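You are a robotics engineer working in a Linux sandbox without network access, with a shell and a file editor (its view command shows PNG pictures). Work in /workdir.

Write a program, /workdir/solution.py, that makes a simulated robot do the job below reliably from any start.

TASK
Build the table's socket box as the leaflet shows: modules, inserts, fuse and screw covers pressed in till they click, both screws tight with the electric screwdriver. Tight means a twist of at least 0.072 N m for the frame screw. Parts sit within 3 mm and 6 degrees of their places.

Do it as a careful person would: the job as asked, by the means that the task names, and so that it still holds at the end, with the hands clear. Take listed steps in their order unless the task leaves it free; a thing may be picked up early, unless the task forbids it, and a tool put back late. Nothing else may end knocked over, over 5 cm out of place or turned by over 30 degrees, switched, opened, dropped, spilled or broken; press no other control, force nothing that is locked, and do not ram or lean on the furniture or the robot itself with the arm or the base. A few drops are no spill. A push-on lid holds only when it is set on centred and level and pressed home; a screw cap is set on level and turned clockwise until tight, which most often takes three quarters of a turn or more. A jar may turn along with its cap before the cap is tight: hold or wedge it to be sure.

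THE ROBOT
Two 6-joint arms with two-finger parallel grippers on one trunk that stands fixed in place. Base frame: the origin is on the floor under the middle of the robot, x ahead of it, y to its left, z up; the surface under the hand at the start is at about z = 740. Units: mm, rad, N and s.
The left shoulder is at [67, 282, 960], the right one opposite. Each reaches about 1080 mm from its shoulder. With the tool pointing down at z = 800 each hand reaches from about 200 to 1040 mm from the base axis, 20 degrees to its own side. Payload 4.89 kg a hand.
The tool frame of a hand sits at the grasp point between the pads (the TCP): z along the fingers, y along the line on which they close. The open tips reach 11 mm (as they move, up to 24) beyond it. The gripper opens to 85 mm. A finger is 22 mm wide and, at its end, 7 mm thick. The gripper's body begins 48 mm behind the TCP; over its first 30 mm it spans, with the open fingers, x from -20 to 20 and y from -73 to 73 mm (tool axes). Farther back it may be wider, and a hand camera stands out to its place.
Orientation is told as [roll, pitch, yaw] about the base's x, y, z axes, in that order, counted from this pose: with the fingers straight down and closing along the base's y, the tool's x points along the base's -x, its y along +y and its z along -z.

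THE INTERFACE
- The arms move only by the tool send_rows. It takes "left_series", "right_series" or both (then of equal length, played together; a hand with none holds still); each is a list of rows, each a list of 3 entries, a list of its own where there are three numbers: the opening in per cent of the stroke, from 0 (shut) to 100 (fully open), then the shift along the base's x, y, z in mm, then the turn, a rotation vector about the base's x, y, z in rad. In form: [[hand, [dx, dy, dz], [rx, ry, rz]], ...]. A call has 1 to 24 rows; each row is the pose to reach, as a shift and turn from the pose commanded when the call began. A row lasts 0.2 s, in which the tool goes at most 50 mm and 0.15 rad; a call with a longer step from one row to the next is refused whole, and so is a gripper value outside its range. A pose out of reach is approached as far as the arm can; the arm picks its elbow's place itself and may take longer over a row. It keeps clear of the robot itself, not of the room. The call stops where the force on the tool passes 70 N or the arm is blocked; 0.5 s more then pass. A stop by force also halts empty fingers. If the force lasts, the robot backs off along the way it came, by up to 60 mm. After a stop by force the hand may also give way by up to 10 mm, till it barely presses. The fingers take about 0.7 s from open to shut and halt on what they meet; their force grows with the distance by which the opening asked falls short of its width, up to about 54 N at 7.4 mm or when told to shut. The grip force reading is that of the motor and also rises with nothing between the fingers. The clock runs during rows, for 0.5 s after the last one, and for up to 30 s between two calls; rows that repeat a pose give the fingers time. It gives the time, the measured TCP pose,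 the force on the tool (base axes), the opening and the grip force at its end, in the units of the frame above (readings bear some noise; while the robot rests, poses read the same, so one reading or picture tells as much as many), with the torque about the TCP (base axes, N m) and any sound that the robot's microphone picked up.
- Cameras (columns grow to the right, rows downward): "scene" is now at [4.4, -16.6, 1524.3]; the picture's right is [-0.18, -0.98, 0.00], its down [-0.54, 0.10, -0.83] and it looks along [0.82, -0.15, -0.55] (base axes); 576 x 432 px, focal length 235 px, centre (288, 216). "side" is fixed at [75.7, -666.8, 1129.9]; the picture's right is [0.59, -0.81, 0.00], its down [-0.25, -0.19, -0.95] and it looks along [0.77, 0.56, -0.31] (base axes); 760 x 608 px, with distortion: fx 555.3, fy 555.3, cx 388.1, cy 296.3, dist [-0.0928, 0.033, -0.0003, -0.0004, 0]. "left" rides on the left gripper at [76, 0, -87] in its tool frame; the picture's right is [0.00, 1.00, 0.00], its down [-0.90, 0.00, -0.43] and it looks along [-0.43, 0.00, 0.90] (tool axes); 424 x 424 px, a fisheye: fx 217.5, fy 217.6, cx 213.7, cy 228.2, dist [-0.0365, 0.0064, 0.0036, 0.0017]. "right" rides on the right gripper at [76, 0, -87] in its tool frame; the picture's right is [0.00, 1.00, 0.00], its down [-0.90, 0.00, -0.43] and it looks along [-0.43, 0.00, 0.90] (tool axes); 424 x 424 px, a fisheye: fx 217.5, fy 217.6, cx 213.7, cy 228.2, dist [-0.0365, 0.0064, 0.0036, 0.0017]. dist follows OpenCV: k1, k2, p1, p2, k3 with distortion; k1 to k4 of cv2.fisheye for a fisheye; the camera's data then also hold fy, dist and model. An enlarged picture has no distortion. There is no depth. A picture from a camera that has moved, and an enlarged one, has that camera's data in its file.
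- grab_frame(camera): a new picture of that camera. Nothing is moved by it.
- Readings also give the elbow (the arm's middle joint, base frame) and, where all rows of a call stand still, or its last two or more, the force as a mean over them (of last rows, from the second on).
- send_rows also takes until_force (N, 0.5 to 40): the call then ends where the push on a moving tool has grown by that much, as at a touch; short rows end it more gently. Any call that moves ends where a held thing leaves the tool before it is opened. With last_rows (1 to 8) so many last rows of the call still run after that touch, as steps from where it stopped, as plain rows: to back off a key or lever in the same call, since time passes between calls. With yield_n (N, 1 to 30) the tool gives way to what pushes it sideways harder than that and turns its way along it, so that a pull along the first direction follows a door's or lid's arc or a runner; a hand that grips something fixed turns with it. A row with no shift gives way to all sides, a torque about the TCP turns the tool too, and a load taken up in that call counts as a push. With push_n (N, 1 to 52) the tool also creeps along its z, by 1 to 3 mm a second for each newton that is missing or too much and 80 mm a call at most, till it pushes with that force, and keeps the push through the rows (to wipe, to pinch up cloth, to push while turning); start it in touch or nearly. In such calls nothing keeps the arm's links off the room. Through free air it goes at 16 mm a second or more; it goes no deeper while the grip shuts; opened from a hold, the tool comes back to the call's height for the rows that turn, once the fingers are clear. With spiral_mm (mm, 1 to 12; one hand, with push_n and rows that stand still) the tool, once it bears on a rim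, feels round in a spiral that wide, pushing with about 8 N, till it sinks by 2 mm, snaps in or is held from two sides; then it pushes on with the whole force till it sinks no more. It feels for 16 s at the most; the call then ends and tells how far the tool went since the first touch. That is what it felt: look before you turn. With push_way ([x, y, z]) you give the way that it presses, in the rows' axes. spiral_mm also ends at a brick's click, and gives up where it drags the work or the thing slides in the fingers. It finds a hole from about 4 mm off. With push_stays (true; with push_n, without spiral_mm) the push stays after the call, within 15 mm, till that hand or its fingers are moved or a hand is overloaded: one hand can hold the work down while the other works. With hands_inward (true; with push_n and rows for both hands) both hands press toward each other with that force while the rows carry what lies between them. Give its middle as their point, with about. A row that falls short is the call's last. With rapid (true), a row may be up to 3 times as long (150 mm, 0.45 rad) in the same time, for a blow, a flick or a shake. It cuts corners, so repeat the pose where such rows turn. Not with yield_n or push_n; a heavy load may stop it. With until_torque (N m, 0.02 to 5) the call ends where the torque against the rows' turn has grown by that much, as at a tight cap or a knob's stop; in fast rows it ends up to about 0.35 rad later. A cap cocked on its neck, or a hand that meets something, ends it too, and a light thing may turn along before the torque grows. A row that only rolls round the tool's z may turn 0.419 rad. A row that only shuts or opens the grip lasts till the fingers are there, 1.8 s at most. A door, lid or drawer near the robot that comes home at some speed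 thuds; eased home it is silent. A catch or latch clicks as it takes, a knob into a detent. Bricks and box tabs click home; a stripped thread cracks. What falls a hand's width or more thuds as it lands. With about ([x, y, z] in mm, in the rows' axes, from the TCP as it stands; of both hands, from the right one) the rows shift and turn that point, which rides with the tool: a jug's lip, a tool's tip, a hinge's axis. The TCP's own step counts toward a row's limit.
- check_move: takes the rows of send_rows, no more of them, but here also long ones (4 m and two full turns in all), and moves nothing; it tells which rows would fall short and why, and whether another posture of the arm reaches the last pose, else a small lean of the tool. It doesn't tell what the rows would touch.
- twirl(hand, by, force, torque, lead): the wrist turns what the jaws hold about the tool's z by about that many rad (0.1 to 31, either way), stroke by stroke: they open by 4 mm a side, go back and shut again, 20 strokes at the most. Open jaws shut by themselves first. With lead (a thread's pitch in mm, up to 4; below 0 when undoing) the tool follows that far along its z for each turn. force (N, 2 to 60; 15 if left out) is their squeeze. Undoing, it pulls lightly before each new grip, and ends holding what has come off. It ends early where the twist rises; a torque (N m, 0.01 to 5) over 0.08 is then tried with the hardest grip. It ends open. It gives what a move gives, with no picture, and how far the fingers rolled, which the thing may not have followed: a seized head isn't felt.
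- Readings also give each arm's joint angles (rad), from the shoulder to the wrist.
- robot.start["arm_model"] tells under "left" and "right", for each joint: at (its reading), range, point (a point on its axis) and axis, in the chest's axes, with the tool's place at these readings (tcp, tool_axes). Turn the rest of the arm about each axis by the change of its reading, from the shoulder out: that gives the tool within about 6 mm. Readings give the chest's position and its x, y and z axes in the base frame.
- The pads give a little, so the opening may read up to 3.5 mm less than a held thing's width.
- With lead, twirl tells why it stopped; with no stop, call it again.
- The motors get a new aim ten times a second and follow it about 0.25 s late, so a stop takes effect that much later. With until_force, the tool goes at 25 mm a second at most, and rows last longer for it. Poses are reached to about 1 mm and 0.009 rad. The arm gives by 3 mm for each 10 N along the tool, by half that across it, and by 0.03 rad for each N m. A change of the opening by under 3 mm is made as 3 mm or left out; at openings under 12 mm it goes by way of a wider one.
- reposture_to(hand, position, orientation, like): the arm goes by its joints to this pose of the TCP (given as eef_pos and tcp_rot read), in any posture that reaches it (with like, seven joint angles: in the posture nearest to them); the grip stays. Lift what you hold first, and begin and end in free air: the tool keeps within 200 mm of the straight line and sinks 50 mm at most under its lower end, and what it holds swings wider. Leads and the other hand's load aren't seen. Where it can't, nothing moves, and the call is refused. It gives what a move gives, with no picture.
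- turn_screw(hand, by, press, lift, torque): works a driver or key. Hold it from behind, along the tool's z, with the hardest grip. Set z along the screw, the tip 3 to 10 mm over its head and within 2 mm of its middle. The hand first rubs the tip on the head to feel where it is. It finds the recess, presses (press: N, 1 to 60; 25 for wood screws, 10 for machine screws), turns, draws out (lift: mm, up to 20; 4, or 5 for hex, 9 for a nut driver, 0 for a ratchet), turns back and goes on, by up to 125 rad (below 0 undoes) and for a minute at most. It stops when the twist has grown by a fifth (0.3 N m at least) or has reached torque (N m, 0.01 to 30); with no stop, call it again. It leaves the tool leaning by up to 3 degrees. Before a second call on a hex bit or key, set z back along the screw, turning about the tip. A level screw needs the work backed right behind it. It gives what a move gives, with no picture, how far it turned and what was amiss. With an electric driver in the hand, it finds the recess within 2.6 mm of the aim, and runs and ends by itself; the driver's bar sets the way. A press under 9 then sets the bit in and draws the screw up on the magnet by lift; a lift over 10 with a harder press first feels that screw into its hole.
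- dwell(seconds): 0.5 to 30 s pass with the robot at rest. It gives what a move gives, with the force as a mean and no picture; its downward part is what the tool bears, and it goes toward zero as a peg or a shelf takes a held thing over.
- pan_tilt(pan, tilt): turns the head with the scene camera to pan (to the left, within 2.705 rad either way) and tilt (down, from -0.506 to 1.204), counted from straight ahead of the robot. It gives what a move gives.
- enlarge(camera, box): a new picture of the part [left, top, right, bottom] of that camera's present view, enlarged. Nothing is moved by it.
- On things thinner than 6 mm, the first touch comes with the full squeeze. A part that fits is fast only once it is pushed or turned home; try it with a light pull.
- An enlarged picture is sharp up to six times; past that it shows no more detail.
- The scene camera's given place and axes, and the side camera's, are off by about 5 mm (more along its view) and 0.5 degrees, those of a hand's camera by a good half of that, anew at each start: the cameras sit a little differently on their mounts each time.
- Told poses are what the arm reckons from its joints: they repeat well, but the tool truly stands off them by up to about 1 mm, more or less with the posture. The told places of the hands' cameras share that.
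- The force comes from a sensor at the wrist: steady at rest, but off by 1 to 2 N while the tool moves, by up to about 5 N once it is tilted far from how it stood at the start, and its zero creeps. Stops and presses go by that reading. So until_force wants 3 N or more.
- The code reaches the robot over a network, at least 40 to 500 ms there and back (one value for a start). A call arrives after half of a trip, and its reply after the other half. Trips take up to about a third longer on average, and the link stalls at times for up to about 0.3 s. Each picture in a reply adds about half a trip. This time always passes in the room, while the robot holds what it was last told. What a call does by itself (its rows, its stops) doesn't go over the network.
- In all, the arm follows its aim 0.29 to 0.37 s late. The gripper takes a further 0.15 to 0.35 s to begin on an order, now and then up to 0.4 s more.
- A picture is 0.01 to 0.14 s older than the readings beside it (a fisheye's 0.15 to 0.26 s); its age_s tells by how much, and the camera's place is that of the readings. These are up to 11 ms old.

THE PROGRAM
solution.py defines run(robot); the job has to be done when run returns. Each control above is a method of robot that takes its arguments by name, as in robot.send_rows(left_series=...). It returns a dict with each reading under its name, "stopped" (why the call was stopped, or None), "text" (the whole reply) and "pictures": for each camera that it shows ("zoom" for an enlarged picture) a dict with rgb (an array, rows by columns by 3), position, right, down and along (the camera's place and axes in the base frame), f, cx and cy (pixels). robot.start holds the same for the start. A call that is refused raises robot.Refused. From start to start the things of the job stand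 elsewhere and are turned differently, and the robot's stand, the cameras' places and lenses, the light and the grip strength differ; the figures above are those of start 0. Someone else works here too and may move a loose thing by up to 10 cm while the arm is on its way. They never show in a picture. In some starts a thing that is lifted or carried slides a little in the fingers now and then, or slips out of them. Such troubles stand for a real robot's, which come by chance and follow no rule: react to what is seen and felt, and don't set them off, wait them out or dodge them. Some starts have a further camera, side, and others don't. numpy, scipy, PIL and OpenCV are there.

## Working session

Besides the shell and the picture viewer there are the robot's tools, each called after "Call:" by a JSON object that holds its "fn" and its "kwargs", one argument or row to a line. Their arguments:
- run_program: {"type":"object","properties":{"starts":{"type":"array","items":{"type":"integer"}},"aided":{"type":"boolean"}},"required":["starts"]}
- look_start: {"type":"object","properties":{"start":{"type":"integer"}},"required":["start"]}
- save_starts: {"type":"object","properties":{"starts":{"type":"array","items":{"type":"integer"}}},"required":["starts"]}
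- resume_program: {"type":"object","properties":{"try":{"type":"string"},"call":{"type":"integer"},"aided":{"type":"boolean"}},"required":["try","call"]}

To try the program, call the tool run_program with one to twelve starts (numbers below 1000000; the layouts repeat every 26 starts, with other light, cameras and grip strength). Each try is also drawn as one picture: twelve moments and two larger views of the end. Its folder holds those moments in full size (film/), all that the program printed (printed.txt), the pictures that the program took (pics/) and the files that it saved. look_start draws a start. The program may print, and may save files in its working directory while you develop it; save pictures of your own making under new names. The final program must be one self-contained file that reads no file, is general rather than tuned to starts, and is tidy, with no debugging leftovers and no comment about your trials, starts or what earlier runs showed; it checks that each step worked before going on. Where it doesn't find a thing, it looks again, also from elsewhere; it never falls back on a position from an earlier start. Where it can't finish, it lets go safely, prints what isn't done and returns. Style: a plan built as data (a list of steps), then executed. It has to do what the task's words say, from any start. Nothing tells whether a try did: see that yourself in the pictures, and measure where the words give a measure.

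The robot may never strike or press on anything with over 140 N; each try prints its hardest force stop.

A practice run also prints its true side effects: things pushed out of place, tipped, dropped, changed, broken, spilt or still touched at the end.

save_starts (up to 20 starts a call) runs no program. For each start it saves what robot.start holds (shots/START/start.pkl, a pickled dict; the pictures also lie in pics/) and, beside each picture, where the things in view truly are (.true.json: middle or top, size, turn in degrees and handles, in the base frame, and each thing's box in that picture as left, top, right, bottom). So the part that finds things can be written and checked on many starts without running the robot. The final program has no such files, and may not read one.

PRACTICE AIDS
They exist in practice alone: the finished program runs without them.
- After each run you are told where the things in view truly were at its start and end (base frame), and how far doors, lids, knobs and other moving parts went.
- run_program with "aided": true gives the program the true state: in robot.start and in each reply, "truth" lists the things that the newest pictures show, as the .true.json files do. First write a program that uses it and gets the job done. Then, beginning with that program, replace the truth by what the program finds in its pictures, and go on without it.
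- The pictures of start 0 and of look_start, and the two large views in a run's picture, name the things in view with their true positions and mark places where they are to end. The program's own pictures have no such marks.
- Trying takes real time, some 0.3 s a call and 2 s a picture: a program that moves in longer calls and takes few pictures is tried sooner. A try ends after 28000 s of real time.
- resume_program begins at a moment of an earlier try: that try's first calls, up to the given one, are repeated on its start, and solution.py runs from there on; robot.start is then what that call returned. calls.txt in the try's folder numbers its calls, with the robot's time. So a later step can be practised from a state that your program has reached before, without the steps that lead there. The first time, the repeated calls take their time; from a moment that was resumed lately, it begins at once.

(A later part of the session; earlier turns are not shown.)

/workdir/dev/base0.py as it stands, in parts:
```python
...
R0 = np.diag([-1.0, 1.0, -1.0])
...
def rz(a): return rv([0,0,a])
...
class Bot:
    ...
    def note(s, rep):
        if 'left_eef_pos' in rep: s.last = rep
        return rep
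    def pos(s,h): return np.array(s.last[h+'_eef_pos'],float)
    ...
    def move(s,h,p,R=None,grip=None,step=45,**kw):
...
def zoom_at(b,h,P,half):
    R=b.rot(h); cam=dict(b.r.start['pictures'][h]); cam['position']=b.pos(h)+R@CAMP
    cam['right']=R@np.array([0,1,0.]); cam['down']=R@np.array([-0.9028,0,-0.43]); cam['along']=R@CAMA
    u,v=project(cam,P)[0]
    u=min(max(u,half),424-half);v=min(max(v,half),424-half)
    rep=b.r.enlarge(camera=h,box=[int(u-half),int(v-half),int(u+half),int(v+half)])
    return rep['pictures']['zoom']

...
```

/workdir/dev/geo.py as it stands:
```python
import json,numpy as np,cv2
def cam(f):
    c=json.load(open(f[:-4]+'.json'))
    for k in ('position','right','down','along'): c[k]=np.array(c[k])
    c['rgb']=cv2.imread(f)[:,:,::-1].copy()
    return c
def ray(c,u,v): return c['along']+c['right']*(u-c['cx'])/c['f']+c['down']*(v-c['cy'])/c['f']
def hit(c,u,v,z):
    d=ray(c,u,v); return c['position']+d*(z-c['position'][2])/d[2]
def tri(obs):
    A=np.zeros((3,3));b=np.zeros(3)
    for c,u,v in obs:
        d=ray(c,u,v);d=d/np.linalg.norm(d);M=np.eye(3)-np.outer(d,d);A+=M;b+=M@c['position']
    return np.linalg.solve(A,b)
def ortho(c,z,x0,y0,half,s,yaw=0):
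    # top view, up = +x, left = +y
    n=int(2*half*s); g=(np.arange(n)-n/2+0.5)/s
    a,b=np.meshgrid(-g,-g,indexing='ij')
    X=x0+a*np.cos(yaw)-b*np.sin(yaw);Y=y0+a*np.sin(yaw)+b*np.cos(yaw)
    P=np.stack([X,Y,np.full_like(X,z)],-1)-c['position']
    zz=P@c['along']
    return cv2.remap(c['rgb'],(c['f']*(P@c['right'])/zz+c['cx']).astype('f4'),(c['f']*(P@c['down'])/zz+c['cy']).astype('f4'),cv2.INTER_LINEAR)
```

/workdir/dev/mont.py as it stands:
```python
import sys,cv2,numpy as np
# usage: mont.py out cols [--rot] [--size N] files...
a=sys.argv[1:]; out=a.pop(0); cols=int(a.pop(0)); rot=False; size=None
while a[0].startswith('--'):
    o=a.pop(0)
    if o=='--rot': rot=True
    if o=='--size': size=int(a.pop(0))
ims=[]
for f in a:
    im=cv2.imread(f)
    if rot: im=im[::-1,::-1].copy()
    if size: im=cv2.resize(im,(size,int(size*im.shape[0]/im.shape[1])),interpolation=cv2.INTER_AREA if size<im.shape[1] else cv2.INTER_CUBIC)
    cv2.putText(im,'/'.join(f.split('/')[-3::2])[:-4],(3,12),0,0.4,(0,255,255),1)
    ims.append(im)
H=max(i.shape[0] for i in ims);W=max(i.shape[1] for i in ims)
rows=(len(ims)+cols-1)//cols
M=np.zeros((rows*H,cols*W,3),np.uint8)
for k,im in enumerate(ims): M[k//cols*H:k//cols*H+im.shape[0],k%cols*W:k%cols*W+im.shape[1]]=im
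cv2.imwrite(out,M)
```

View /workdir/pics/m.png

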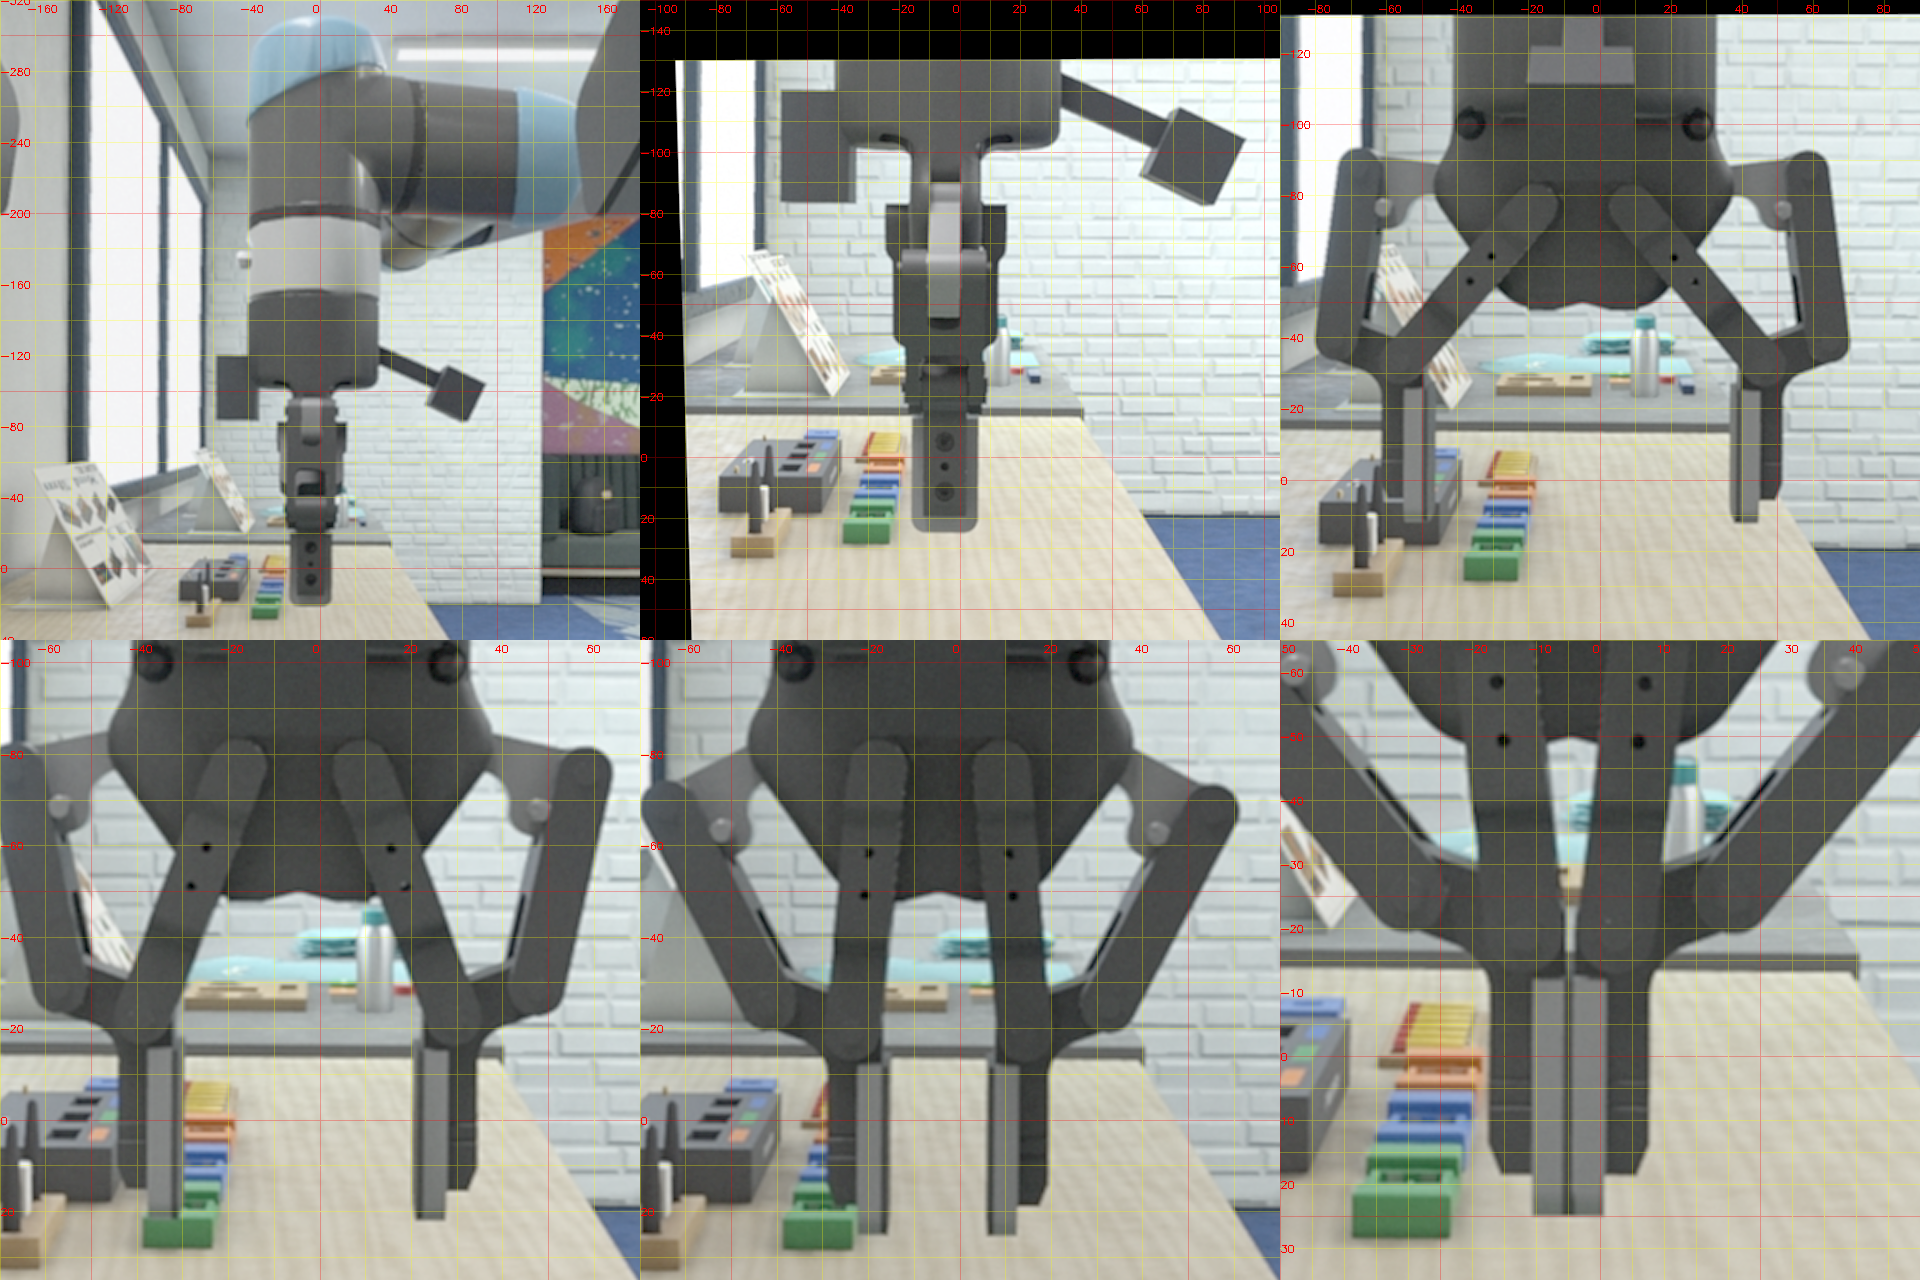

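```bash
cd /workdir; cat >> dev/base0.py <<'EOF'
def tip(w): return -32.3+math.sqrt(57.15**2-(w/2-5.5)**2)
def show(b,h,r,tag=''):
    extra=[l for l in r['text'].split('\n') if not l.startswith(('left','right','chest','head','clock'))]
    print(tag,r['clock'],r[h+'_eef_pos'],r[h+'_tcp_rot'],'F',r[h+'_wrist_force'],'w',r[h+'_grip_width'],r[h+'_finger_force'],extra,flush=True)
def still(b,h,n=1,grip=None,**kw):
    if grip is not None: b.grip[h]=grip
    return b.note(b.r.send_rows(**{h+'_series':[[b.grip[h],[0,0,0],[0,0,0]]]*n},**kw))
def wrap(a,per=2*math.pi): return (a+per/2)%per-per/2
def truth(b,names):
    r=b.r.grab_frame(camera='side')
    for t in r.get('truth',[]):
        if t['name'].split()[0] in names: print('   T',t['name'],t['centre'],t['yaw'],t['tilt'],t['foot_top_z'])
EOF
cat > dev/e6.py <<'EOF'
def run(robot):
    b=Bot(robot)
    T={}
    for t in robot.start['truth']: T.setdefault(t['name'].split()[0],t)
    H=np.array([809,-59.3,740.]); ha=math.radians(-86.6); u=np.array([math.cos(ha),math.sin(ha),0])
    h='right'
    # grommet: close across the stem (20 wide)?  use the 17 direction
    g=T['cable']; a=math.radians(g['yaw']); P=np.array(g['centre'])
    yaw=wrap(a-math.pi/2,math.pi); R=rz(yaw)@R0
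    b.move(h,P+[0,0,90],R,grip=45)
    show(b,h,b.move(h,[P[0],P[1],766-10+tip(17)],R),'down')
    r=still(b,h,grip=0); show(b,h,r,'grip')
    b.move(h,P+[0,0,90]); zoom_at(b,h,b.pos(h)+[0,0,-25],45)
    G=H+u*(164.7+0.4+8.5); R=rz(yaw+wrap(ha-a))@R0
    z0=780+16+tip(17)
    b.move(h,[G[0],G[1],z0+20],R)
    show(b,h,b.move(h,[G[0],G[1],z0+3],R),'hover'); zoom_at(b,h,b.pos(h)+[0,0,-35],45)
    show(b,h,b.move(h,[G[0],G[1],z0-10],R,step=2,until_force=5),'touch'); zoom_at(b,h,b.pos(h)+[0,0,-35],45)
    r=still(b,h,3,push_n=8,spiral_mm=3); show(b,h,r,'spiral'); print(r['text']); zoom_at(b,h,b.pos(h)+[0,0,-35],45)
    show(b,h,still(b,h,grip=35),'open')
    b.move(h,[G[0],G[1],830]); still(b,h,grip=0); truth(b,['cable','socket'])
    show(b,h,b.move(h,[G[0],G[1],770+tip(0)],R,step=3,until_force=5),'touch')
    for f in (10,20,30,40,50):
        show(b,h,still(b,h,5,push_n=f),'push %d'%f)
    b.move(h,[G[0],G[1],830]);zoom_at(b,h,[G[0],G[1],780],45); truth(b,['cable','socket'])
    b.move(h,[650,-400,950])
    h='left'
    for n,bay in (('switch',-122.5),('grey',-73.5)):
        g=T[n]; a=math.radians(g['yaw']); P=np.array(g['centre'])
        yaw=wrap(a,math.pi); yaw=a-ha-math.pi/2 ; yaw=a
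        if n=='grey': yaw=wrap(a-math.pi); a=yaw
        R=rz(yaw)@R0
        b.move(h,P+[0,0,120],R,grip=80)
        show(b,h,b.move(h,[P[0],P[1],784-9+tip(45)],R),'down')
        r=still(b,h,grip=0); show(b,h,r,'grip')
        b.move(h,P+[0,0,100]); zoom_at(b,h,b.pos(h)+[0,0,-35],60)
        G=H+u*bay; R=rz(ha)@R0; z0=780+35+tip(45)
        b.move(h,[G[0],G[1],z0+20],R)
        show(b,h,b.move(h,[G[0],G[1],z0+3],R),'hover'); zoom_at(b,h,b.pos(h)+[0,0,-45],60)
        show(b,h,b.move(h,[G[0],G[1],z0-36],R,step=3,until_force=5),'touch'); zoom_at(b,h,b.pos(h)+[0,0,-35],60)
        r=still(b,h,3,push_n=10,spiral_mm=3); show(b,h,r,'spiral'); zoom_at(b,h,b.pos(h)+[0,0,-35],60)
        for f in (20,30,40,50):
            show(b,h,still(b,h,5,push_n=f),'push %d'%f)
        show(b,h,still(b,h,grip=70),'open')
        b.move(h,[G[0],G[1],860]); zoom_at(b,h,[G[0],G[1],785],60);truth(b,[n,'socket'])
    # carry the housing
    G=H+u*(-24.5); b.move(h,[G[0],G[1],860],grip=100); b.move(h,[G[0],G[1],760+tip(56)])
    show(b,h,still(b,h,grip=0),'grip'); show(b,h,b.move(h,b.pos(h)+[0,0,60]),'lift'); r=b.note(robot.dwell(seconds=1)); print(r['left_wrist_force'],r['left_wrist_torque'])
    show(b,h,b.move(h,b.pos(h)+[70,0,0]),'move')
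    show(b,h,b.move(h,b.pos(h)+[0,0,-62],step=5,until_force=6),'set')
    show(b,h,still(b,h,grip=100),'open');b.move(h,b.pos(h)+[0,0,100]); truth(b,['socket'])
EOF
cat dev/base0.py dev/e6.py > solution.py
```

```text
(no output)
```

Call:
{"fn": "run_program", "kwargs": {
  "starts": [2],
  "aided": true
}}

```text
start 2: the program ran to its end; ended at 121 s after 76 calls; force stops 0; side effects: none; picture: runs/010_start2/film.png
truly, at the start (base frame, mm): socket box housing middle [809.0, -59.0, 760.0], turned -87.0 degrees; power inlet middle [946.0, -172.0, 753.0], turned 34.0 degrees; cable grommet middle [816.0, -545.0, 753.0], turned 95.0 degrees; trim frame middle [710.0, -100.0, 745.0], turned -90.0 degrees; switch module middle [726.0, 185.0, 763.0], turned -118.0 degrees; mains module middle [962.0, 56.0, 762.0], turned -17.0 degrees; mains module middle [793.0, 338.0, 762.0], turned 81.0 degrees; charger module middle [1004.0, 316.0, 762.0], turned -125.0 degrees; grey jack carrier middle [800.0, 234.0, 762.0], turned 92.0 degrees; beige jack carrier middle [952.0, -23.0, 762.0], turned -5.0 degrees; blue network insert middle [658.0, -595.0, 747.0], turned -86.0 degrees; yellow network insert middle [652.0, -146.0, 747.0], turned 46.0 degrees; purple video insert middle [653.0, -259.0, 747.0], turned 77.0 degrees; green audio insert middle [707.0, -419.0, 747.0], turned 54.0 degrees; fuse carrier middle [805.0, -494.0, 746.0], turned -163.0 degrees; frame screw middle [645.0, -45.0, 744.0], turned 137.0 degrees
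truly, at the end (base frame, mm): socket box housing middle [865.0, -54.0, 760.0], turned -87.0 degrees; power inlet middle [946.0, -172.0, 753.0], turned 34.0 degrees; cable grommet middle [826.0, -301.0, 748.0], turned -12.0 degrees; trim frame middle [710.0, -100.0, 745.0], turned -90.0 degrees; switch module middle [858.0, 69.0, 771.0], turned -87.0 degrees; mains module middle [962.0, 56.0, 762.0], turned -17.0 degrees; mains module middle [793.0, 338.0, 762.0], turned 81.0 degrees; charger module middle [1004.0, 316.0, 762.0], turned -125.0 degrees; grey jack carrier middle [861.0, 20.0, 770.0], turned 93.0 degrees; beige jack carrier middle [952.0, -23.0, 762.0], turned -5.0 degrees; blue network insert middle [658.0, -595.0, 747.0], turned -86.0 degrees; yellow network insert middle [652.0, -146.0, 747.0], turned 46.0 degrees; purple video insert middle [653.0, -259.0, 747.0], turned 77.0 degrees; green audio insert middle [707.0, -419.0, 747.0], turned 54.0 degrees; fuse carrier middle [805.0, -494.0, 746.0], turned -163.0 degrees; frame screw middle [645.0, -46.0, 743.0], turned -167.0 degrees
, 63.7, 805.7] [0.002, -0.002, -1.517] F [-10.2, 4.7, 37.6] w 44.8 61.1 []
push 50 74.0 [801.6, 63.6, 803.7] [0.002, -0.003, -1.518] F [-13.4, 6.1, 47.5] w 44.8 61.2 []
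open 76.1 [801.5, 63.7, 803.7] [0.002, -0.003, -1.518] F [0.1, 0.2, 0.5] w 59.9 0.1 []
   T socket box housing [809.0, -59.0, 760.0] -87.0 0 [740.0, 780.0]
   T switch module [802.0, 63.0, 772.0] -87.0 0 [748.0, 795.0]
down 80.8 [799.9, 233.6, 796.9] [0.002, 0.0, -1.534] F [0.2, 0.0, 0.2] w 68.0 0.0 []
grip 83.0 [799.9, 233.6, 797.0] [0.002, 0.0, -1.534] F [0.0, 0.0, 0.3] w 45.1 60.5 []
hover 87.5 [804.8, 14.5, 839.6] [0.002, -0.002, -1.51] F [0.1, 0.1, -0.2] w 45.1 60.3 []
touch 89.0 [804.6, 14.5, 833.5] [0.002, -0.002, -1.51] F [0.1, 0.1, -0.7] w 45.1 60.4 ["stopped in row 5 (left hand): the force on the tool changed by as much as was asked; the commanded pose now lies on the row's line, as far along as the tool got"]
spiral 96.2 [803.5, 14.6, 805.1] [0.005, 0.0, -1.517] F [-5.5, 1.1, 1.2] w 45.1 61.5 ['the left tool went since the first touch: [-1.4, 0.4, 0.0]', 'stopped in row 3 (left hand): it sank and bears again, or is held from two sides; the commanded pose is now the measured one']
push 20 98.0 [803.8, 14.6, 805.0] [0.004, -0.002, -1.517] F [-8.8, 3.3, 18.4] w 45.1 60.7 []
push 30 99.7 [803.8, 14.6, 805.0] [0.004, -0.003, -1.516] F [-12.4, 4.0, 29.4] w 45.1 60.6 []
push 40 101.4 [803.8, 14.6, 804.9] [0.009, -0.003, -1.517] F [-15.1, 5.2, 39.7] w 45.1 61.4 []
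push 50 103.2 [803.9, 14.0, 802.9] [0.011, -0.003, -1.52] F [-18.1, 6.8, 49.6] w 44.8 60.9 []
open 105.3 [803.9, 14.0, 802.9] [0.011, -0.003, -1.519] F [0.2, -0.4, -0.1] w 59.9 0.0 []
   T socket box housing [809.0, -59.0, 760.0] -87.0 0 [740.0, 780.0]
   T grey jack carrier [804.0, 14.0, 770.0] 93.0 0 [748.0, 792.0]
grip 111.9 [807.1, -35.2, 780.0] [0.014, -0.002, -1.518] F [-5.9, 1.1, 2.7] w 56.0 60.8 []
lift 113.3 [808.2, -34.2, 839.6] [0.014, 0.008, -1.52] F [0.0, 0.2, -10.9] w 56.0 60.9 []
[0.3, 2.4, -10.8] [0.35, -0.08, 0.05]
move 116.1 [862.0, -34.1, 839.2] [0.014, -0.011, -1.522] F [-0.2, -0.3, -9.5] w 56.0 60.4 []
set 118.7 [863.1, -33.4, 804.4] [0.012, -0.012, -1.525] F [0.0, 0.3, -10.0] w 56.0 60.5 ["stopped in row 10 (left hand): the force on the tool changed by as much as was asked; the commanded pose now lies on the row's line, as far along as the tool got"]
open 120.0 [861.9, -34.1, 804.8] [0.019, -0.004, -1.517] F [0.0, 0.1, 0.3] w 85.1 0.1 []
   T socket box housing [865.0, -54.0, 760.0] -87.0 0 [740.0, 780.0]
```

```bash
cd /workdir; cat runs/010_start2/printed.txt | grep -v '^\(left\|right\|chest\|head\)' | cut -c1-330; python3 dev/mont.py pics/m.png 5 --rot --size 380 $(ls runs/010_start2/pics/*zoom.png)
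```

```text
down 3.7 [816.4, -544.5, 781.4] [0.001, 0.005, 0.092] F [-0.3, 0.6, 0.2] w 38.1 0.0 []
grip 5.2 [816.5, -544.5, 781.4] [0.001, 0.005, 0.092] F [-0.3, 0.5, 0.4] w 16.8 61.7 []
hover 12.9 [819.6, -235.8, 837.7] [0.005, -0.004, 3.122] F [-0.6, -0.3, 0.3] w 16.8 62.0 []
touch 14.9 [818.8, -232.4, 828.7] [0.005, -0.003, 3.131] F [-0.5, 0.0, 0.7] w 16.8 61.8 []
spiral 32.7 [819.3, -228.9, 821.2] [0.013, 0.0, 3.13] F [-4.3, -0.8, 9.6] w 16.8 61.5 ['the right tool went since the first touch: [0.4, 3.6, 0.1]']
clock: 32.7
the right tool went since the first touch: [0.4, 3.6, 0.1]
open 34.5 [819.5, -229.1, 821.4] [0.014, -0.003, 3.129] F [-0.2, -0.1, 0.2] w 29.7 0.0 []
   T socket box housing [809.0, -59.0, 760.0] -87.0 0 [740.0, 780.0]
   T cable grommet [826.0, -301.0, 748.0] -12.0 90 [740.0, 757.0]
touch 39.0 [819.0, -230.7, 813.8] [0.014, 0.0, 3.135] F [-0.2, 0.2, 0.8] w 0.0 50.0 []
push 10 40.7 [819.2, -230.8, 803.4] [0.014, 0.002, 3.135] F [-3.8, -0.5, 12.6] w 0.0 49.8 []
push 20 42.4 [819.2, -230.8, 803.4] [0.016, 0.002, 3.135] F [-5.4, -0.6, 18.5] w 0.0 50.1 []
push 30 44.1 [819.2, -230.7, 803.4] [0.017, 0.002, 3.135] F [-8.6, -1.4, 30.2] w 0.0 49.2 []
push 40 45.9 [819.2, -230.7, 803.4] [0.017, 0.003, 3.135] F [-11.2, -1.8, 39.7] w 0.0 49.7 []
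push 50 47.6 [819.2, -230.7, 803.3] [0.019, 0.004, 3.134] F [-13.9, -2.6, 49.0] w 0.0 49.6 []
   T socket box housing [809.0, -59.0, 760.0] -87.0 0 [740.0, 780.0]
   T cable grommet [826.0, -301.0, 748.0] -12.0 90 [740.0, 757.0]
down 55.2 [726.3, 185.1, 797.5] [0.003, 0.001, -2.058] F [0.0, 0.1, 0.8] w 68.3 0.1 []
grip 57.4 [726.3, 185.1, 797.7] [0.003, 0.003, -2.058] F [0.0, -0.3, 0.7] w 44.8 60.1 []
hover 61.6 [802.3, 62.9, 840.8] [-0.004, 0.0, -1.508] F [0.1, 0.1, 0.1] w 44.8 61.1 []
touch 63.2 [802.4, 63.4, 835.0] [-0.004, 0.0, -1.508] F [-0.3, 0.6, 1.3] w 44.8 61.0 ["stopped in row 5 (left hand): the force on the tool changed by as much as was asked; the commanded pose now lies on the row's line, as far along as the tool got"]
spiral 67.0 [801.4, 63.8, 818.0] [0.0, 0.0, -1.517] F [-0.3, 0.4, 0.3] w 44.8 60.9 ['the left tool went since the first touch: [-0.6, 0.7, -17.1]', 'stopped in row 3 (left hand): it sank and bears again, or is held from two sides; the commanded pose is now the measured one']
push 20 68.8 [801.7, 63.6, 816.5] [-0.004, 0.001, -1.517] F [-5.1, 2.5, 18.5] w 44.8 60.4 []
push 30 70.5 [801.3, 63.6, 805.7] [0.002, 0.002, -1.517] F [-9.0, 3.6, 28.5] w 44.8 61.0 ['heard: snap']
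push 40 72.2 [801.4, 63.7, 805.7] [0.002, -0.002, -1.517] F [-10.2, 4.7, 37.6] w 44.8 61.1 []
push 50 74.0 [801.6, 63.6, 803.7] [0.002, -0.003, -1.518] F [-13.4, 6.1, 47.5] w 44.8 61.2 []
open 76.1 [801.5, 63.7, 803.7] [0.002, -0.003, -1.518] F [0.1, 0.2, 0.5] w 59.9 0.1 []
   T socket box housing [809.0, -59.0, 760.0] -87.0 0 [740.0, 780.0]
   T switch module [802.0, 63.0, 772.0] -87.0 0 [748.0, 795.0]
down 80.8 [799.9, 233.6, 796.9] [0.002, 0.0, -1.534] F [0.2, 0.0, 0.2] w 68.0 0.0 []
grip 83.0 [799.9, 233.6, 797.0] [0.002, 0.0, -1.534] F [0.0, 0.0, 0.3] w 45.1 60.5 []
hover 87.5 [804.8, 14.5, 839.6] [0.002, -0.002, -1.51] F [0.1, 0.1, -0.2] w 45.1 60.3 []
touch 89.0 [804.6, 14.5, 833.5] [0.002, -0.002, -1.51] F [0.1, 0.1, -0.7] w 45.1 60.4 ["stopped in row 5 (left hand): the force on the tool changed by as much as was asked; the commanded pose now lies on the row's line, as far along as the tool got"]
spiral 96.2 [803.5, 14.6, 805.1] [0.005, 0.0, -1.517] F [-5.5, 1.1, 1.2] w 45.1 61.5 ['the left tool went since the first touch: [-1.4, 0.4, 0.0]', 'stopped in row 3 (left hand): it sank and bears again, or is held from two sides; the commanded pose is now the measured one']
push 20 98.0 [803.8, 14.6, 805.0] [0.004, -0.002, -1.517] F [-8.8, 3.3, 18.4] w 45.1 60.7 []
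push 30 99.7 [803.8, 14.6, 805.0] [0.004, -0.003, -1.516] F [-12.4, 4.0, 29.4] w 45.1 60.6 []
push 40 101.4 [803.8, 14.6, 804.9] [0.009, -0.003, -1.517] F [-15.1, 5.2, 39.7] w 45.1 61.4 []
push 50 103.2 [803.9, 14.0, 802.9] [0.011, -0.003, -1.52] F [-18.1, 6.8, 49.6] w 44.8 60.9 []
open 105.3 [803.9, 14.0, 802.9] [0.011, -0.003, -1.519] F [0.2, -0.4, -0.1] w 59.9 0.0 []
   T socket box housing [809.0, -59.0, 760.0] -87.0 0 [740.0, 780.0]
   T grey jack carrier [804.0, 14.0, 770.0] 93.0 0 [748.0, 792.0]
grip 111.9 [807.1, -35.2, 780.0] [0.014, -0.002, -1.518] F [-5.9, 1.1, 2.7] w 56.0 60.8 []
lift 113.3 [808.2, -34.2, 839.6] [0.014, 0.008, -1.52] F [0.0, 0.2, -10.9] w 56.0 60.9 []
[0.3, 2.4, -10.8] [0.35, -0.08, 0.05]
move 116.1 [862.0, -34.1, 839.2] [0.014, -0.011, -1.522] F [-0.2, -0.3, -9.5] w 56.0 60.4 []
set 118.7 [863.1, -33.4, 804.4] [0.012, -0.012, -1.525] F [0.0, 0.3, -10.0] w 56.0 60.5 ["stopped in row 10 (left hand): the force on the tool changed by as much as was asked; the commanded pose now lies on the row's line, as far along as the tool got"]
open 120.0 [861.9, -34.1, 804.8] [0.019, -0.004, -1.517] F [0.0, 0.1, 0.3] w 85.1 0.1 []
   T socket box housing [865.0, -54.0, 760.0] -87.0 0 [740.0, 780.0]
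```

View /workdir/pics/m.png

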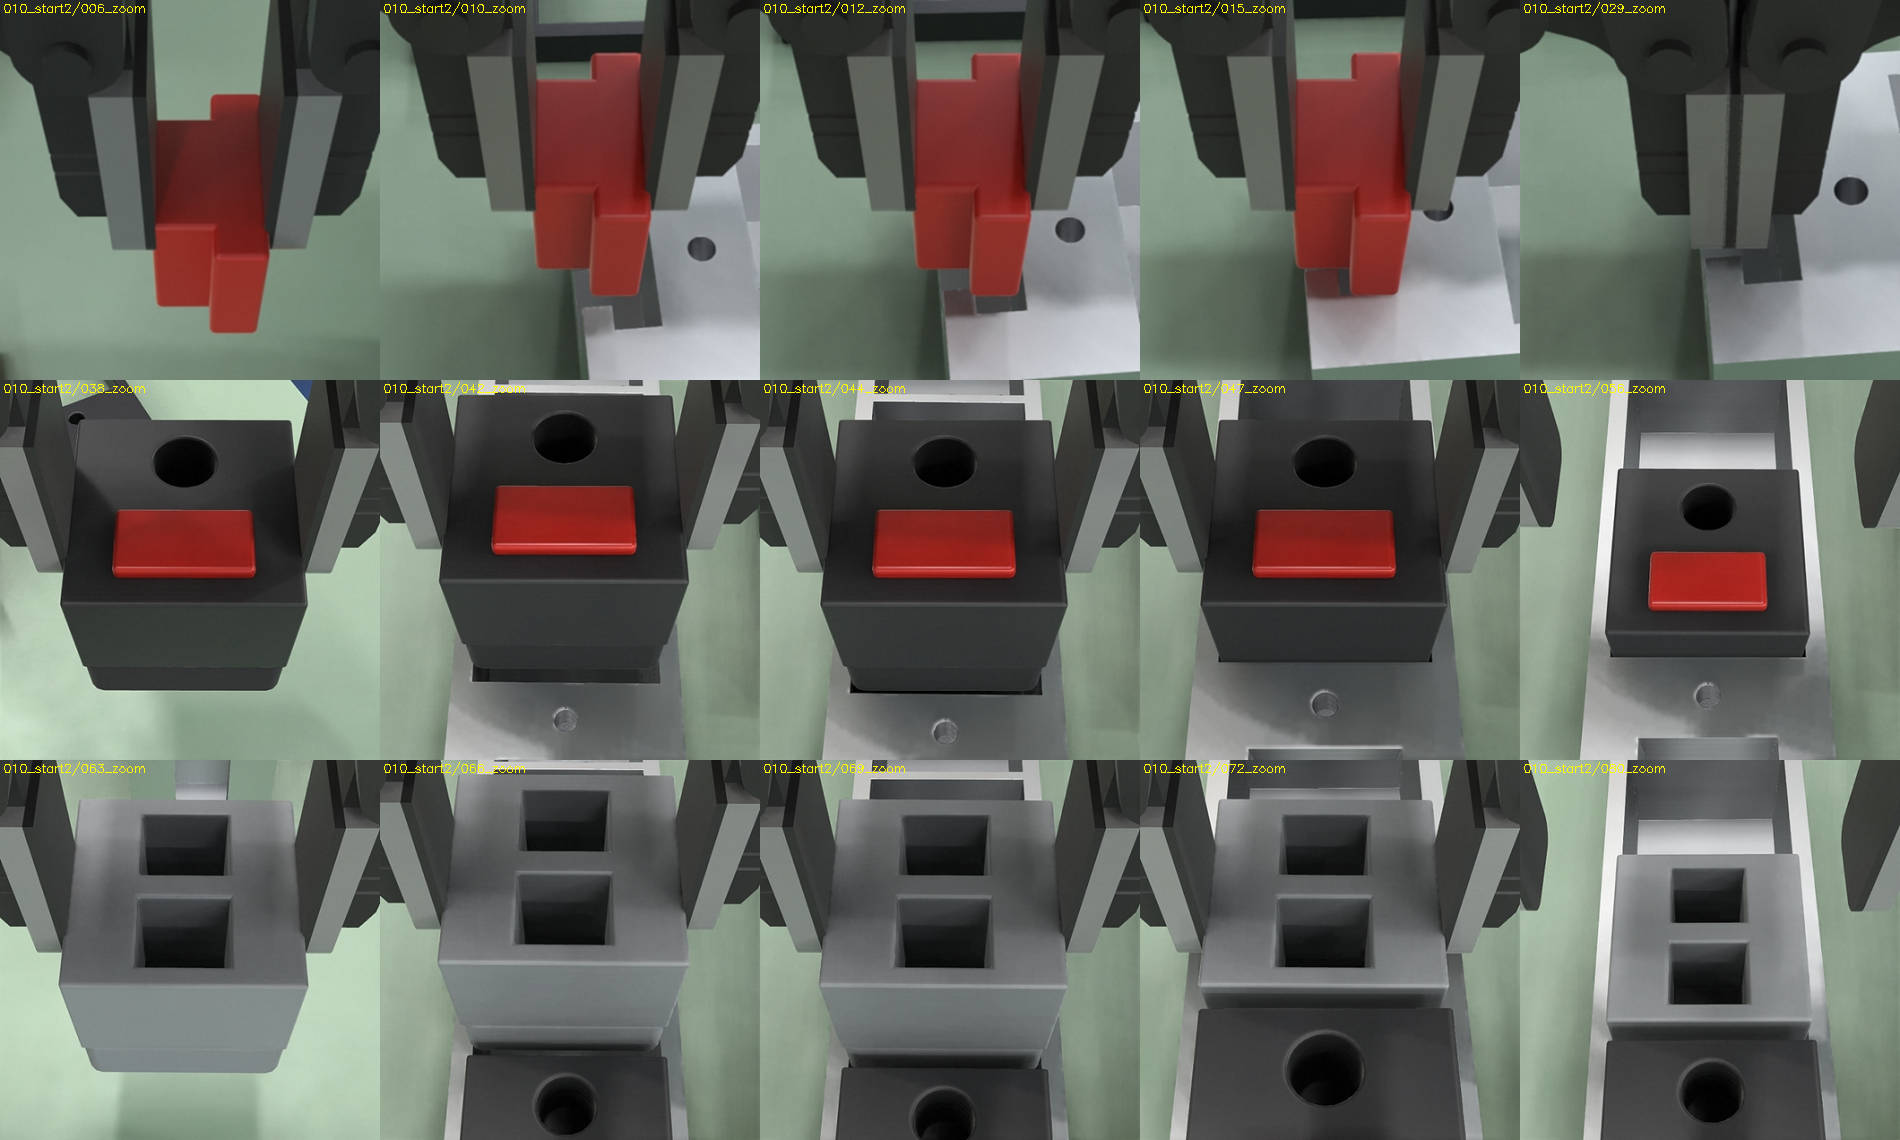

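```bash
cd /workdir; for d in runs/007_start*; do stat -c '%y %n' $d/solution.py $d/film.png | cut -c12-19,36-; done | head -8; stat -c '%y %n' runs/010_start2/pics/*zoom.png runs/010_start2/film.png runs/010_start2/solution.py | cut -c12-22,36- | head -30
cat > dev/t3.py <<'EOF'
import sys,pickle; sys.path.insert(0,'dev')
from geo import *
for s in range(20):
    c=cam(f'shots/{s}/pics/000_scene.png'); im=c['rgb'].astype('f4')
    m=((im[...,0]>1.7*im[...,1])&(im[...,1]>1.5*im[...,2])&(im[...,0]>70)).astype('u1')
    n,l,st,ce=cv2.connectedComponentsWithStats(m)
    if n<2: print(s,'none'); continue
    k=1+st[1:,4].argmax(); ys,xs=np.nonzero(l==k); top=ys.min()
    u=xs[ys<=top+3].mean(); p=hit(c,u+.5,top+1.8,958)
    yb=ys.max(); q=hit(c,xs[ys>=yb-3].mean()+.5,yb+1,838)
    print(s,st[k,4],p.round(),q.round(),'r',np.hypot(p[0]-60,p[1]+420).round())
EOF
python3 dev/t3.py
```

```text
12:09:12 runs/007_start1/solution.py
00:00:00 runs/007_start1/film.png
12:08:54 runs/007_start10/solution.py
00:00:00 runs/007_start10/film.png
12:09:14 runs/007_start14/solution.py
00:00:00 runs/007_start14/film.png
12:08:53 runs/007_start17/solution.py
00:00:00 runs/007_start17/film.png
00:00:00.00 runs/010_start2/pics/006_zoom.png
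00:00:00.00 runs/010_start2/pics/010_zoom.png
00:00:00.00 runs/010_start2/pics/012_zoom.png
00:00:00.00 runs/010_start2/pics/015_zoom.png
00:00:00.00 runs/010_start2/pics/029_zoom.png
00:00:00.00 runs/010_start2/pics/038_zoom.png
00:00:00.00 runs/010_start2/pics/042_zoom.png
00:00:00.00 runs/010_start2/pics/044_zoom.png
00:00:00.00 runs/010_start2/pics/047_zoom.png
00:00:00.00 runs/010_start2/pics/056_zoom.png
00:00:00.00 runs/010_start2/pics/063_zoom.png
00:00:00.00 runs/010_start2/pics/066_zoom.png
00:00:00.00 runs/010_start2/pics/069_zoom.png
00:00:00.00 runs/010_start2/pics/072_zoom.png
00:00:00.00 runs/010_start2/pics/080_zoom.png
00:00:00.00 runs/010_start2/film.png
12:14:36.78 runs/010_start2/solution.py
0 143 [1029. -336.  958.] [1034. -341.  838.] r 973.0
1 10 [565. -97. 958.] [ 674. -117.  838.] r 599.0
2 44 [ 805. -355.  958.] [ 913. -404.  838.] r 748.0
3 243 [ 946. -181.  958.] [ 950. -187.  838.] r 918.0
4 237 [1067. -278.  958.] [1046. -276.  838.] r 1017.0
5 233 [ 944. -337.  958.] [ 944. -349.  838.] r 888.0
6 288 [ 943. -251.  958.] [ 921. -250.  838.] r 899.0
7 155 [1061. -339.  958.] [1060. -345.  838.] r 1004.0
8 130 [ 843. -276.  958.] [ 909. -303.  838.] r 796.0
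9 1 [ 493. -188.  958.] [ 606. -232.  838.] r 491.0
10 96 [ 988. -362.  958.] [ 990. -372.  838.] r 929.0
11 210 [1001. -223.  958.] [1003. -230.  838.] r 961.0
12 241 [1003. -210.  958.] [ 996. -218.  838.] r 966.0
13 99 [1066. -255.  958.] [1096. -254.  838.] r 1019.0
14 275 [ 958. -289.  958.] [ 950. -292.  838.] r 907.0
15 none
16 2 [ 674. -155.  958.] [ 821. -186.  838.] r 668.0
17 342 [ 970. -172.  958.] [ 955. -180.  838.] r 943.0
18 264 [1005. -225.  958.] [ 993. -227.  838.] r 965.0
19 46 [ 976. -276.  958.] [1150. -329.  838.] r 927.0
```

```bash
cd /workdir; cat > dev/e7.py <<'EOF'
def run(robot):
    b=Bot(robot); h='right'
    b.move(h,[800,-100,900],R0)
    cmd=b.pos(h); 
    def go(path,tag,n=1):
        nonlocal cmd
        rows=[[100,list(map(float,p)),[0,0,0]] for p in path]
        rows+= [rows[-1]]*n
        r=b.note(robot.send_rows(right_series=rows)); cmd=cmd+np.array(path[-1])
        print(tag,(b.pos(h)-cmd).round(2).tolist(),r['right_tcp_rot'],flush=True)
    go([[0,0,0]],'still',10)
    b.note(robot.dwell(seconds=5)); go([[0,0,0]],'after dwell')
    rng=np.random.default_rng(0)
    for k in range(6): go([rng.uniform(-.6,.6,3)*[1,1,0]],'small')
    for k in range(6):
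        d=rng.uniform(-.6,.6,3)*[1,1,0]; go([d+[0,0,10],d+[0,0,10],d+[0,0,5],d],'up-down')
    for k in range(6):
        d=rng.uniform(-.6,.6,3)*[1,1,0]; v=np.array([-2,4,6]); go([d+v,d+v,d+v*.5,d],'diag fast')
    for k in range(6):
        d=rng.uniform(-.6,.6,3)*[1,1,0]; v=np.array([-2,4,6]); go([d+v,d+v]+[d+v*f for f in (.7,.5,.3,.2,.1,.05,0)],'diag slow',2)
    for k in range(6):
        d=rng.uniform(-.6,.6,3)*[1,1,0]; v=np.array([-2,4,3]); go([d+v*f for f in (1,-.8,.6,-.45,.3,-.2,.1,0)],'dither',2)
    for k in range(6): go([[0,0,-1],[0,0,-2],[0,0,-3]],'down3')
    for k in range(3): go([[0,0,-5],[0,0,-10],[0,0,-15]],'down15')
    go([[0,0,0]],'still',20)
EOF
cat dev/base0.py dev/e7.py > solution.py
```

```text
(no output)
```

Call:
{"fn": "run_program", "kwargs": {
  "starts": [2],
  "aided": true
}}

```text
start 2: the program ran to its end; ended at 92 s after 44 calls; force stops 0; side effects: none; picture: runs/011_start2/film.png
truly, at the start (base frame, mm): socket box housing middle [809.0, -59.0, 760.0], turned -87.0 degrees; power inlet middle [946.0, -172.0, 753.0], turned 34.0 degrees; cable grommet middle [816.0, -545.0, 753.0], turned 95.0 degrees; trim frame middle [710.0, -100.0, 745.0], turned -90.0 degrees; switch module middle [726.0, 185.0, 763.0], turned -118.0 degrees; mains module middle [962.0, 56.0, 762.0], turned -17.0 degrees; mains module middle [793.0, 338.0, 762.0], turned 81.0 degrees; charger module middle [1004.0, 316.0, 762.0], turned -125.0 degrees; grey jack carrier middle [800.0, 234.0, 762.0], turned 92.0 degrees; beige jack carrier middle [952.0, -23.0, 762.0], turned -5.0 degrees; blue network insert middle [658.0, -595.0, 747.0], turned -86.0 degrees; yellow network insert middle [652.0, -146.0, 747.0], turned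 46.0 degrees; purple video insert middle [653.0, -259.0, 747.0], turned 77.0 degrees; green audio insert middle [707.0, -419.0, 747.0], turned 54.0 degrees; fuse carrier middle [805.0, -494.0, 746.0], turned -163.0 degrees; frame screw middle [645.0, -45.0, 744.0], turned 137.0 degrees
truly, at the end (base frame, mm): socket box housing middle [809.0, -59.0, 760.0], turned -87.0 degrees; power inlet middle [946.0, -172.0, 753.0], turned 34.0 degrees; cable grommet middle [816.0, -545.0, 753.0], turned 95.0 degrees; trim frame middle [710.0, -100.0, 745.0], turned -90.0 degrees; switch module middle [726.0, 185.0, 763.0], turned -118.0 degrees; mains module middle [962.0, 56.0, 762.0], turned -17.0 degrees; mains module middle [793.0, 338.0, 762.0], turned 81.0 degrees; charger module middle [1004.0, 316.0, 762.0], turned -125.0 degrees; grey jack carrier middle [800.0, 234.0, 762.0], turned 92.0 degrees; beige jack carrier middle [952.0, -23.0, 762.0], turned -5.0 degrees; blue network insert middle [658.0, -595.0, 747.0], turned -86.0 degrees; yellow network insert middle [652.0, -146.0, 747.0], turned 46.0 degrees; purple video insert middle [653.0, -259.0, 747.0], turned 77.0 degrees; green audio insert middle [707.0, -419.0, 747.0], turned 54.0 degrees; fuse carrier middle [805.0, -494.0, 746.0], turned -163.0 degrees; frame screw middle [645.0, -45.0, 744.0], turned 137.0 degrees
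still [0.0, 0.0, -0.2] [0.0, 0.0, 0.002]
after dwell [0.0, 0.0, -0.2] [0.0, 0.0, 0.002]
small [-0.16, 0.28, -0.2] [0.0, 0.0, 0.002]
small [0.42, 0.0, -0.2] [0.0, 0.0, 0.002]
small [0.29, -0.38, -0.2] [0.0, 0.0, 0.002]
small [-0.23, -0.75, -0.2] [0.0, 0.0, 0.002]
small [0.04, -0.19, -0.5] [0.0, 0.0, 0.002]
small [0.43, -0.53, -0.4] [0.0, 0.0, 0.002]
up-down [0.17, -0.44, -0.4] [0.0, 0.0, 0.002]
up-down [-0.38, -0.04, -0.4] [0.0, 0.0, 0.002]
up-down [-0.62, -0.0, -0.2] [0.0, 0.0, 0.002]
up-down [0.0, -0.43, -0.7] [0.0, 0.0, 0.002]
up-down [-0.22, -0.29, -0.2] [0.0, 0.0, 0.002]
up-down [-0.39, -0.22, -0.3] [0.0, 0.0, 0.002]
diag fast [-0.07, -0.09, 0.1] [0.0, 0.0, 0.002]
diag fast [0.2, -0.08, -0.2] [0.0, 0.0, 0.002]
diag fast [0.08, -0.18, -0.2] [0.0, 0.0, 0.002]
diag fast [0.52, 0.15, -0.3] [0.0, 0.0, 0.002]
diag fast [-0.08, 0.35, 0.1] [0.0, 0.0, 0.002]
diag fast [0.03, -0.0, -0.1] [0.0, 0.0, 0.002]
diag slow [0.12, 0.12, 0.1] [0.0, 0.0, 0.002]
diag slow [-0.13, 0.64, -0.4] [0.0, 0.0, 0.002]
diag slow [-0.02, -0.2, 0.0] [0.0, 0.0, 0.002]
diag slow [-0.21, -0.16, 0.0] [0.0, 0.0, 0.002]
diag slow [0.35, 0.21, -0.1] [0.0, 0.0, 0.002]
diag slow [-0.28, 0.46, -0.4] [0.0, 0.0, 0.002]
dither [0.19, -0.09, -0.3] [0.0, 0.0, 0.002]
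dither [0.18, -0.03, -0.3] [0.0, 0.0, 0.002]
dither [0.24, -0.19, -0.1] [0.0, 0.0, 0.002]
dither [0.05, -0.22, -0.2] [0.0, 0.0, 0.002]
dither [0.05, -0.2, -0.3] [0.0, 0.0, 0.002]
dither [-0.17, -0.24, -0.3] [0.0, 0.0, 0.002]
down3 [-0.07, 0.06, -0.3] [0.0, 0.0, 0.002]
down3 [-0.17, -0.04, 0.0] [0.0, 0.0, 0.002]
down3 [-0.17, -0.04, -0.1] [0.0, 0.0, 0.002]
down3 [-0.07, -0.24, -0.2] [0.0, 0.0, 0.002]
down3 [-0.27, -0.24, -0.2] [0.0, 0.0, 0.002]
down3 [0.13, -0.14, -0.5] [0.0, 0.0, 0.002]
down15 [0.03, -0.04, -0.3] [0.0, 0.0, 0.002]
down15 [0.13, -0.24, 0.3] [0.0, 0.0, 0.002]
down15 [-0.07, -0.24, -0.2] [0.0, 0.0, 0.002]
still [0.03, -0.24, -0.2] [0.0, 0.0, 0.002]
```

```bash
cd /workdir; head -12 runs/011_start2/printed.txt
```

```text
still [0.0, 0.0, -0.2] [0.0, 0.0, 0.002]
after dwell [0.0, 0.0, -0.2] [0.0, 0.0, 0.002]
small [-0.16, 0.28, -0.2] [0.0, 0.0, 0.002]
small [0.42, 0.0, -0.2] [0.0, 0.0, 0.002]
small [0.29, -0.38, -0.2] [0.0, 0.0, 0.002]
small [-0.23, -0.75, -0.2] [0.0, 0.0, 0.002]
small [0.04, -0.19, -0.5] [0.0, 0.0, 0.002]
small [0.43, -0.53, -0.4] [0.0, 0.0, 0.002]
up-down [0.17, -0.44, -0.4] [0.0, 0.0, 0.002]
up-down [-0.38, -0.04, -0.4] [0.0, 0.0, 0.002]
up-down [-0.62, -0.0, -0.2] [0.0, 0.0, 0.002]
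up-down [0.0, -0.43, -0.7] [0.0, 0.0, 0.002]
```

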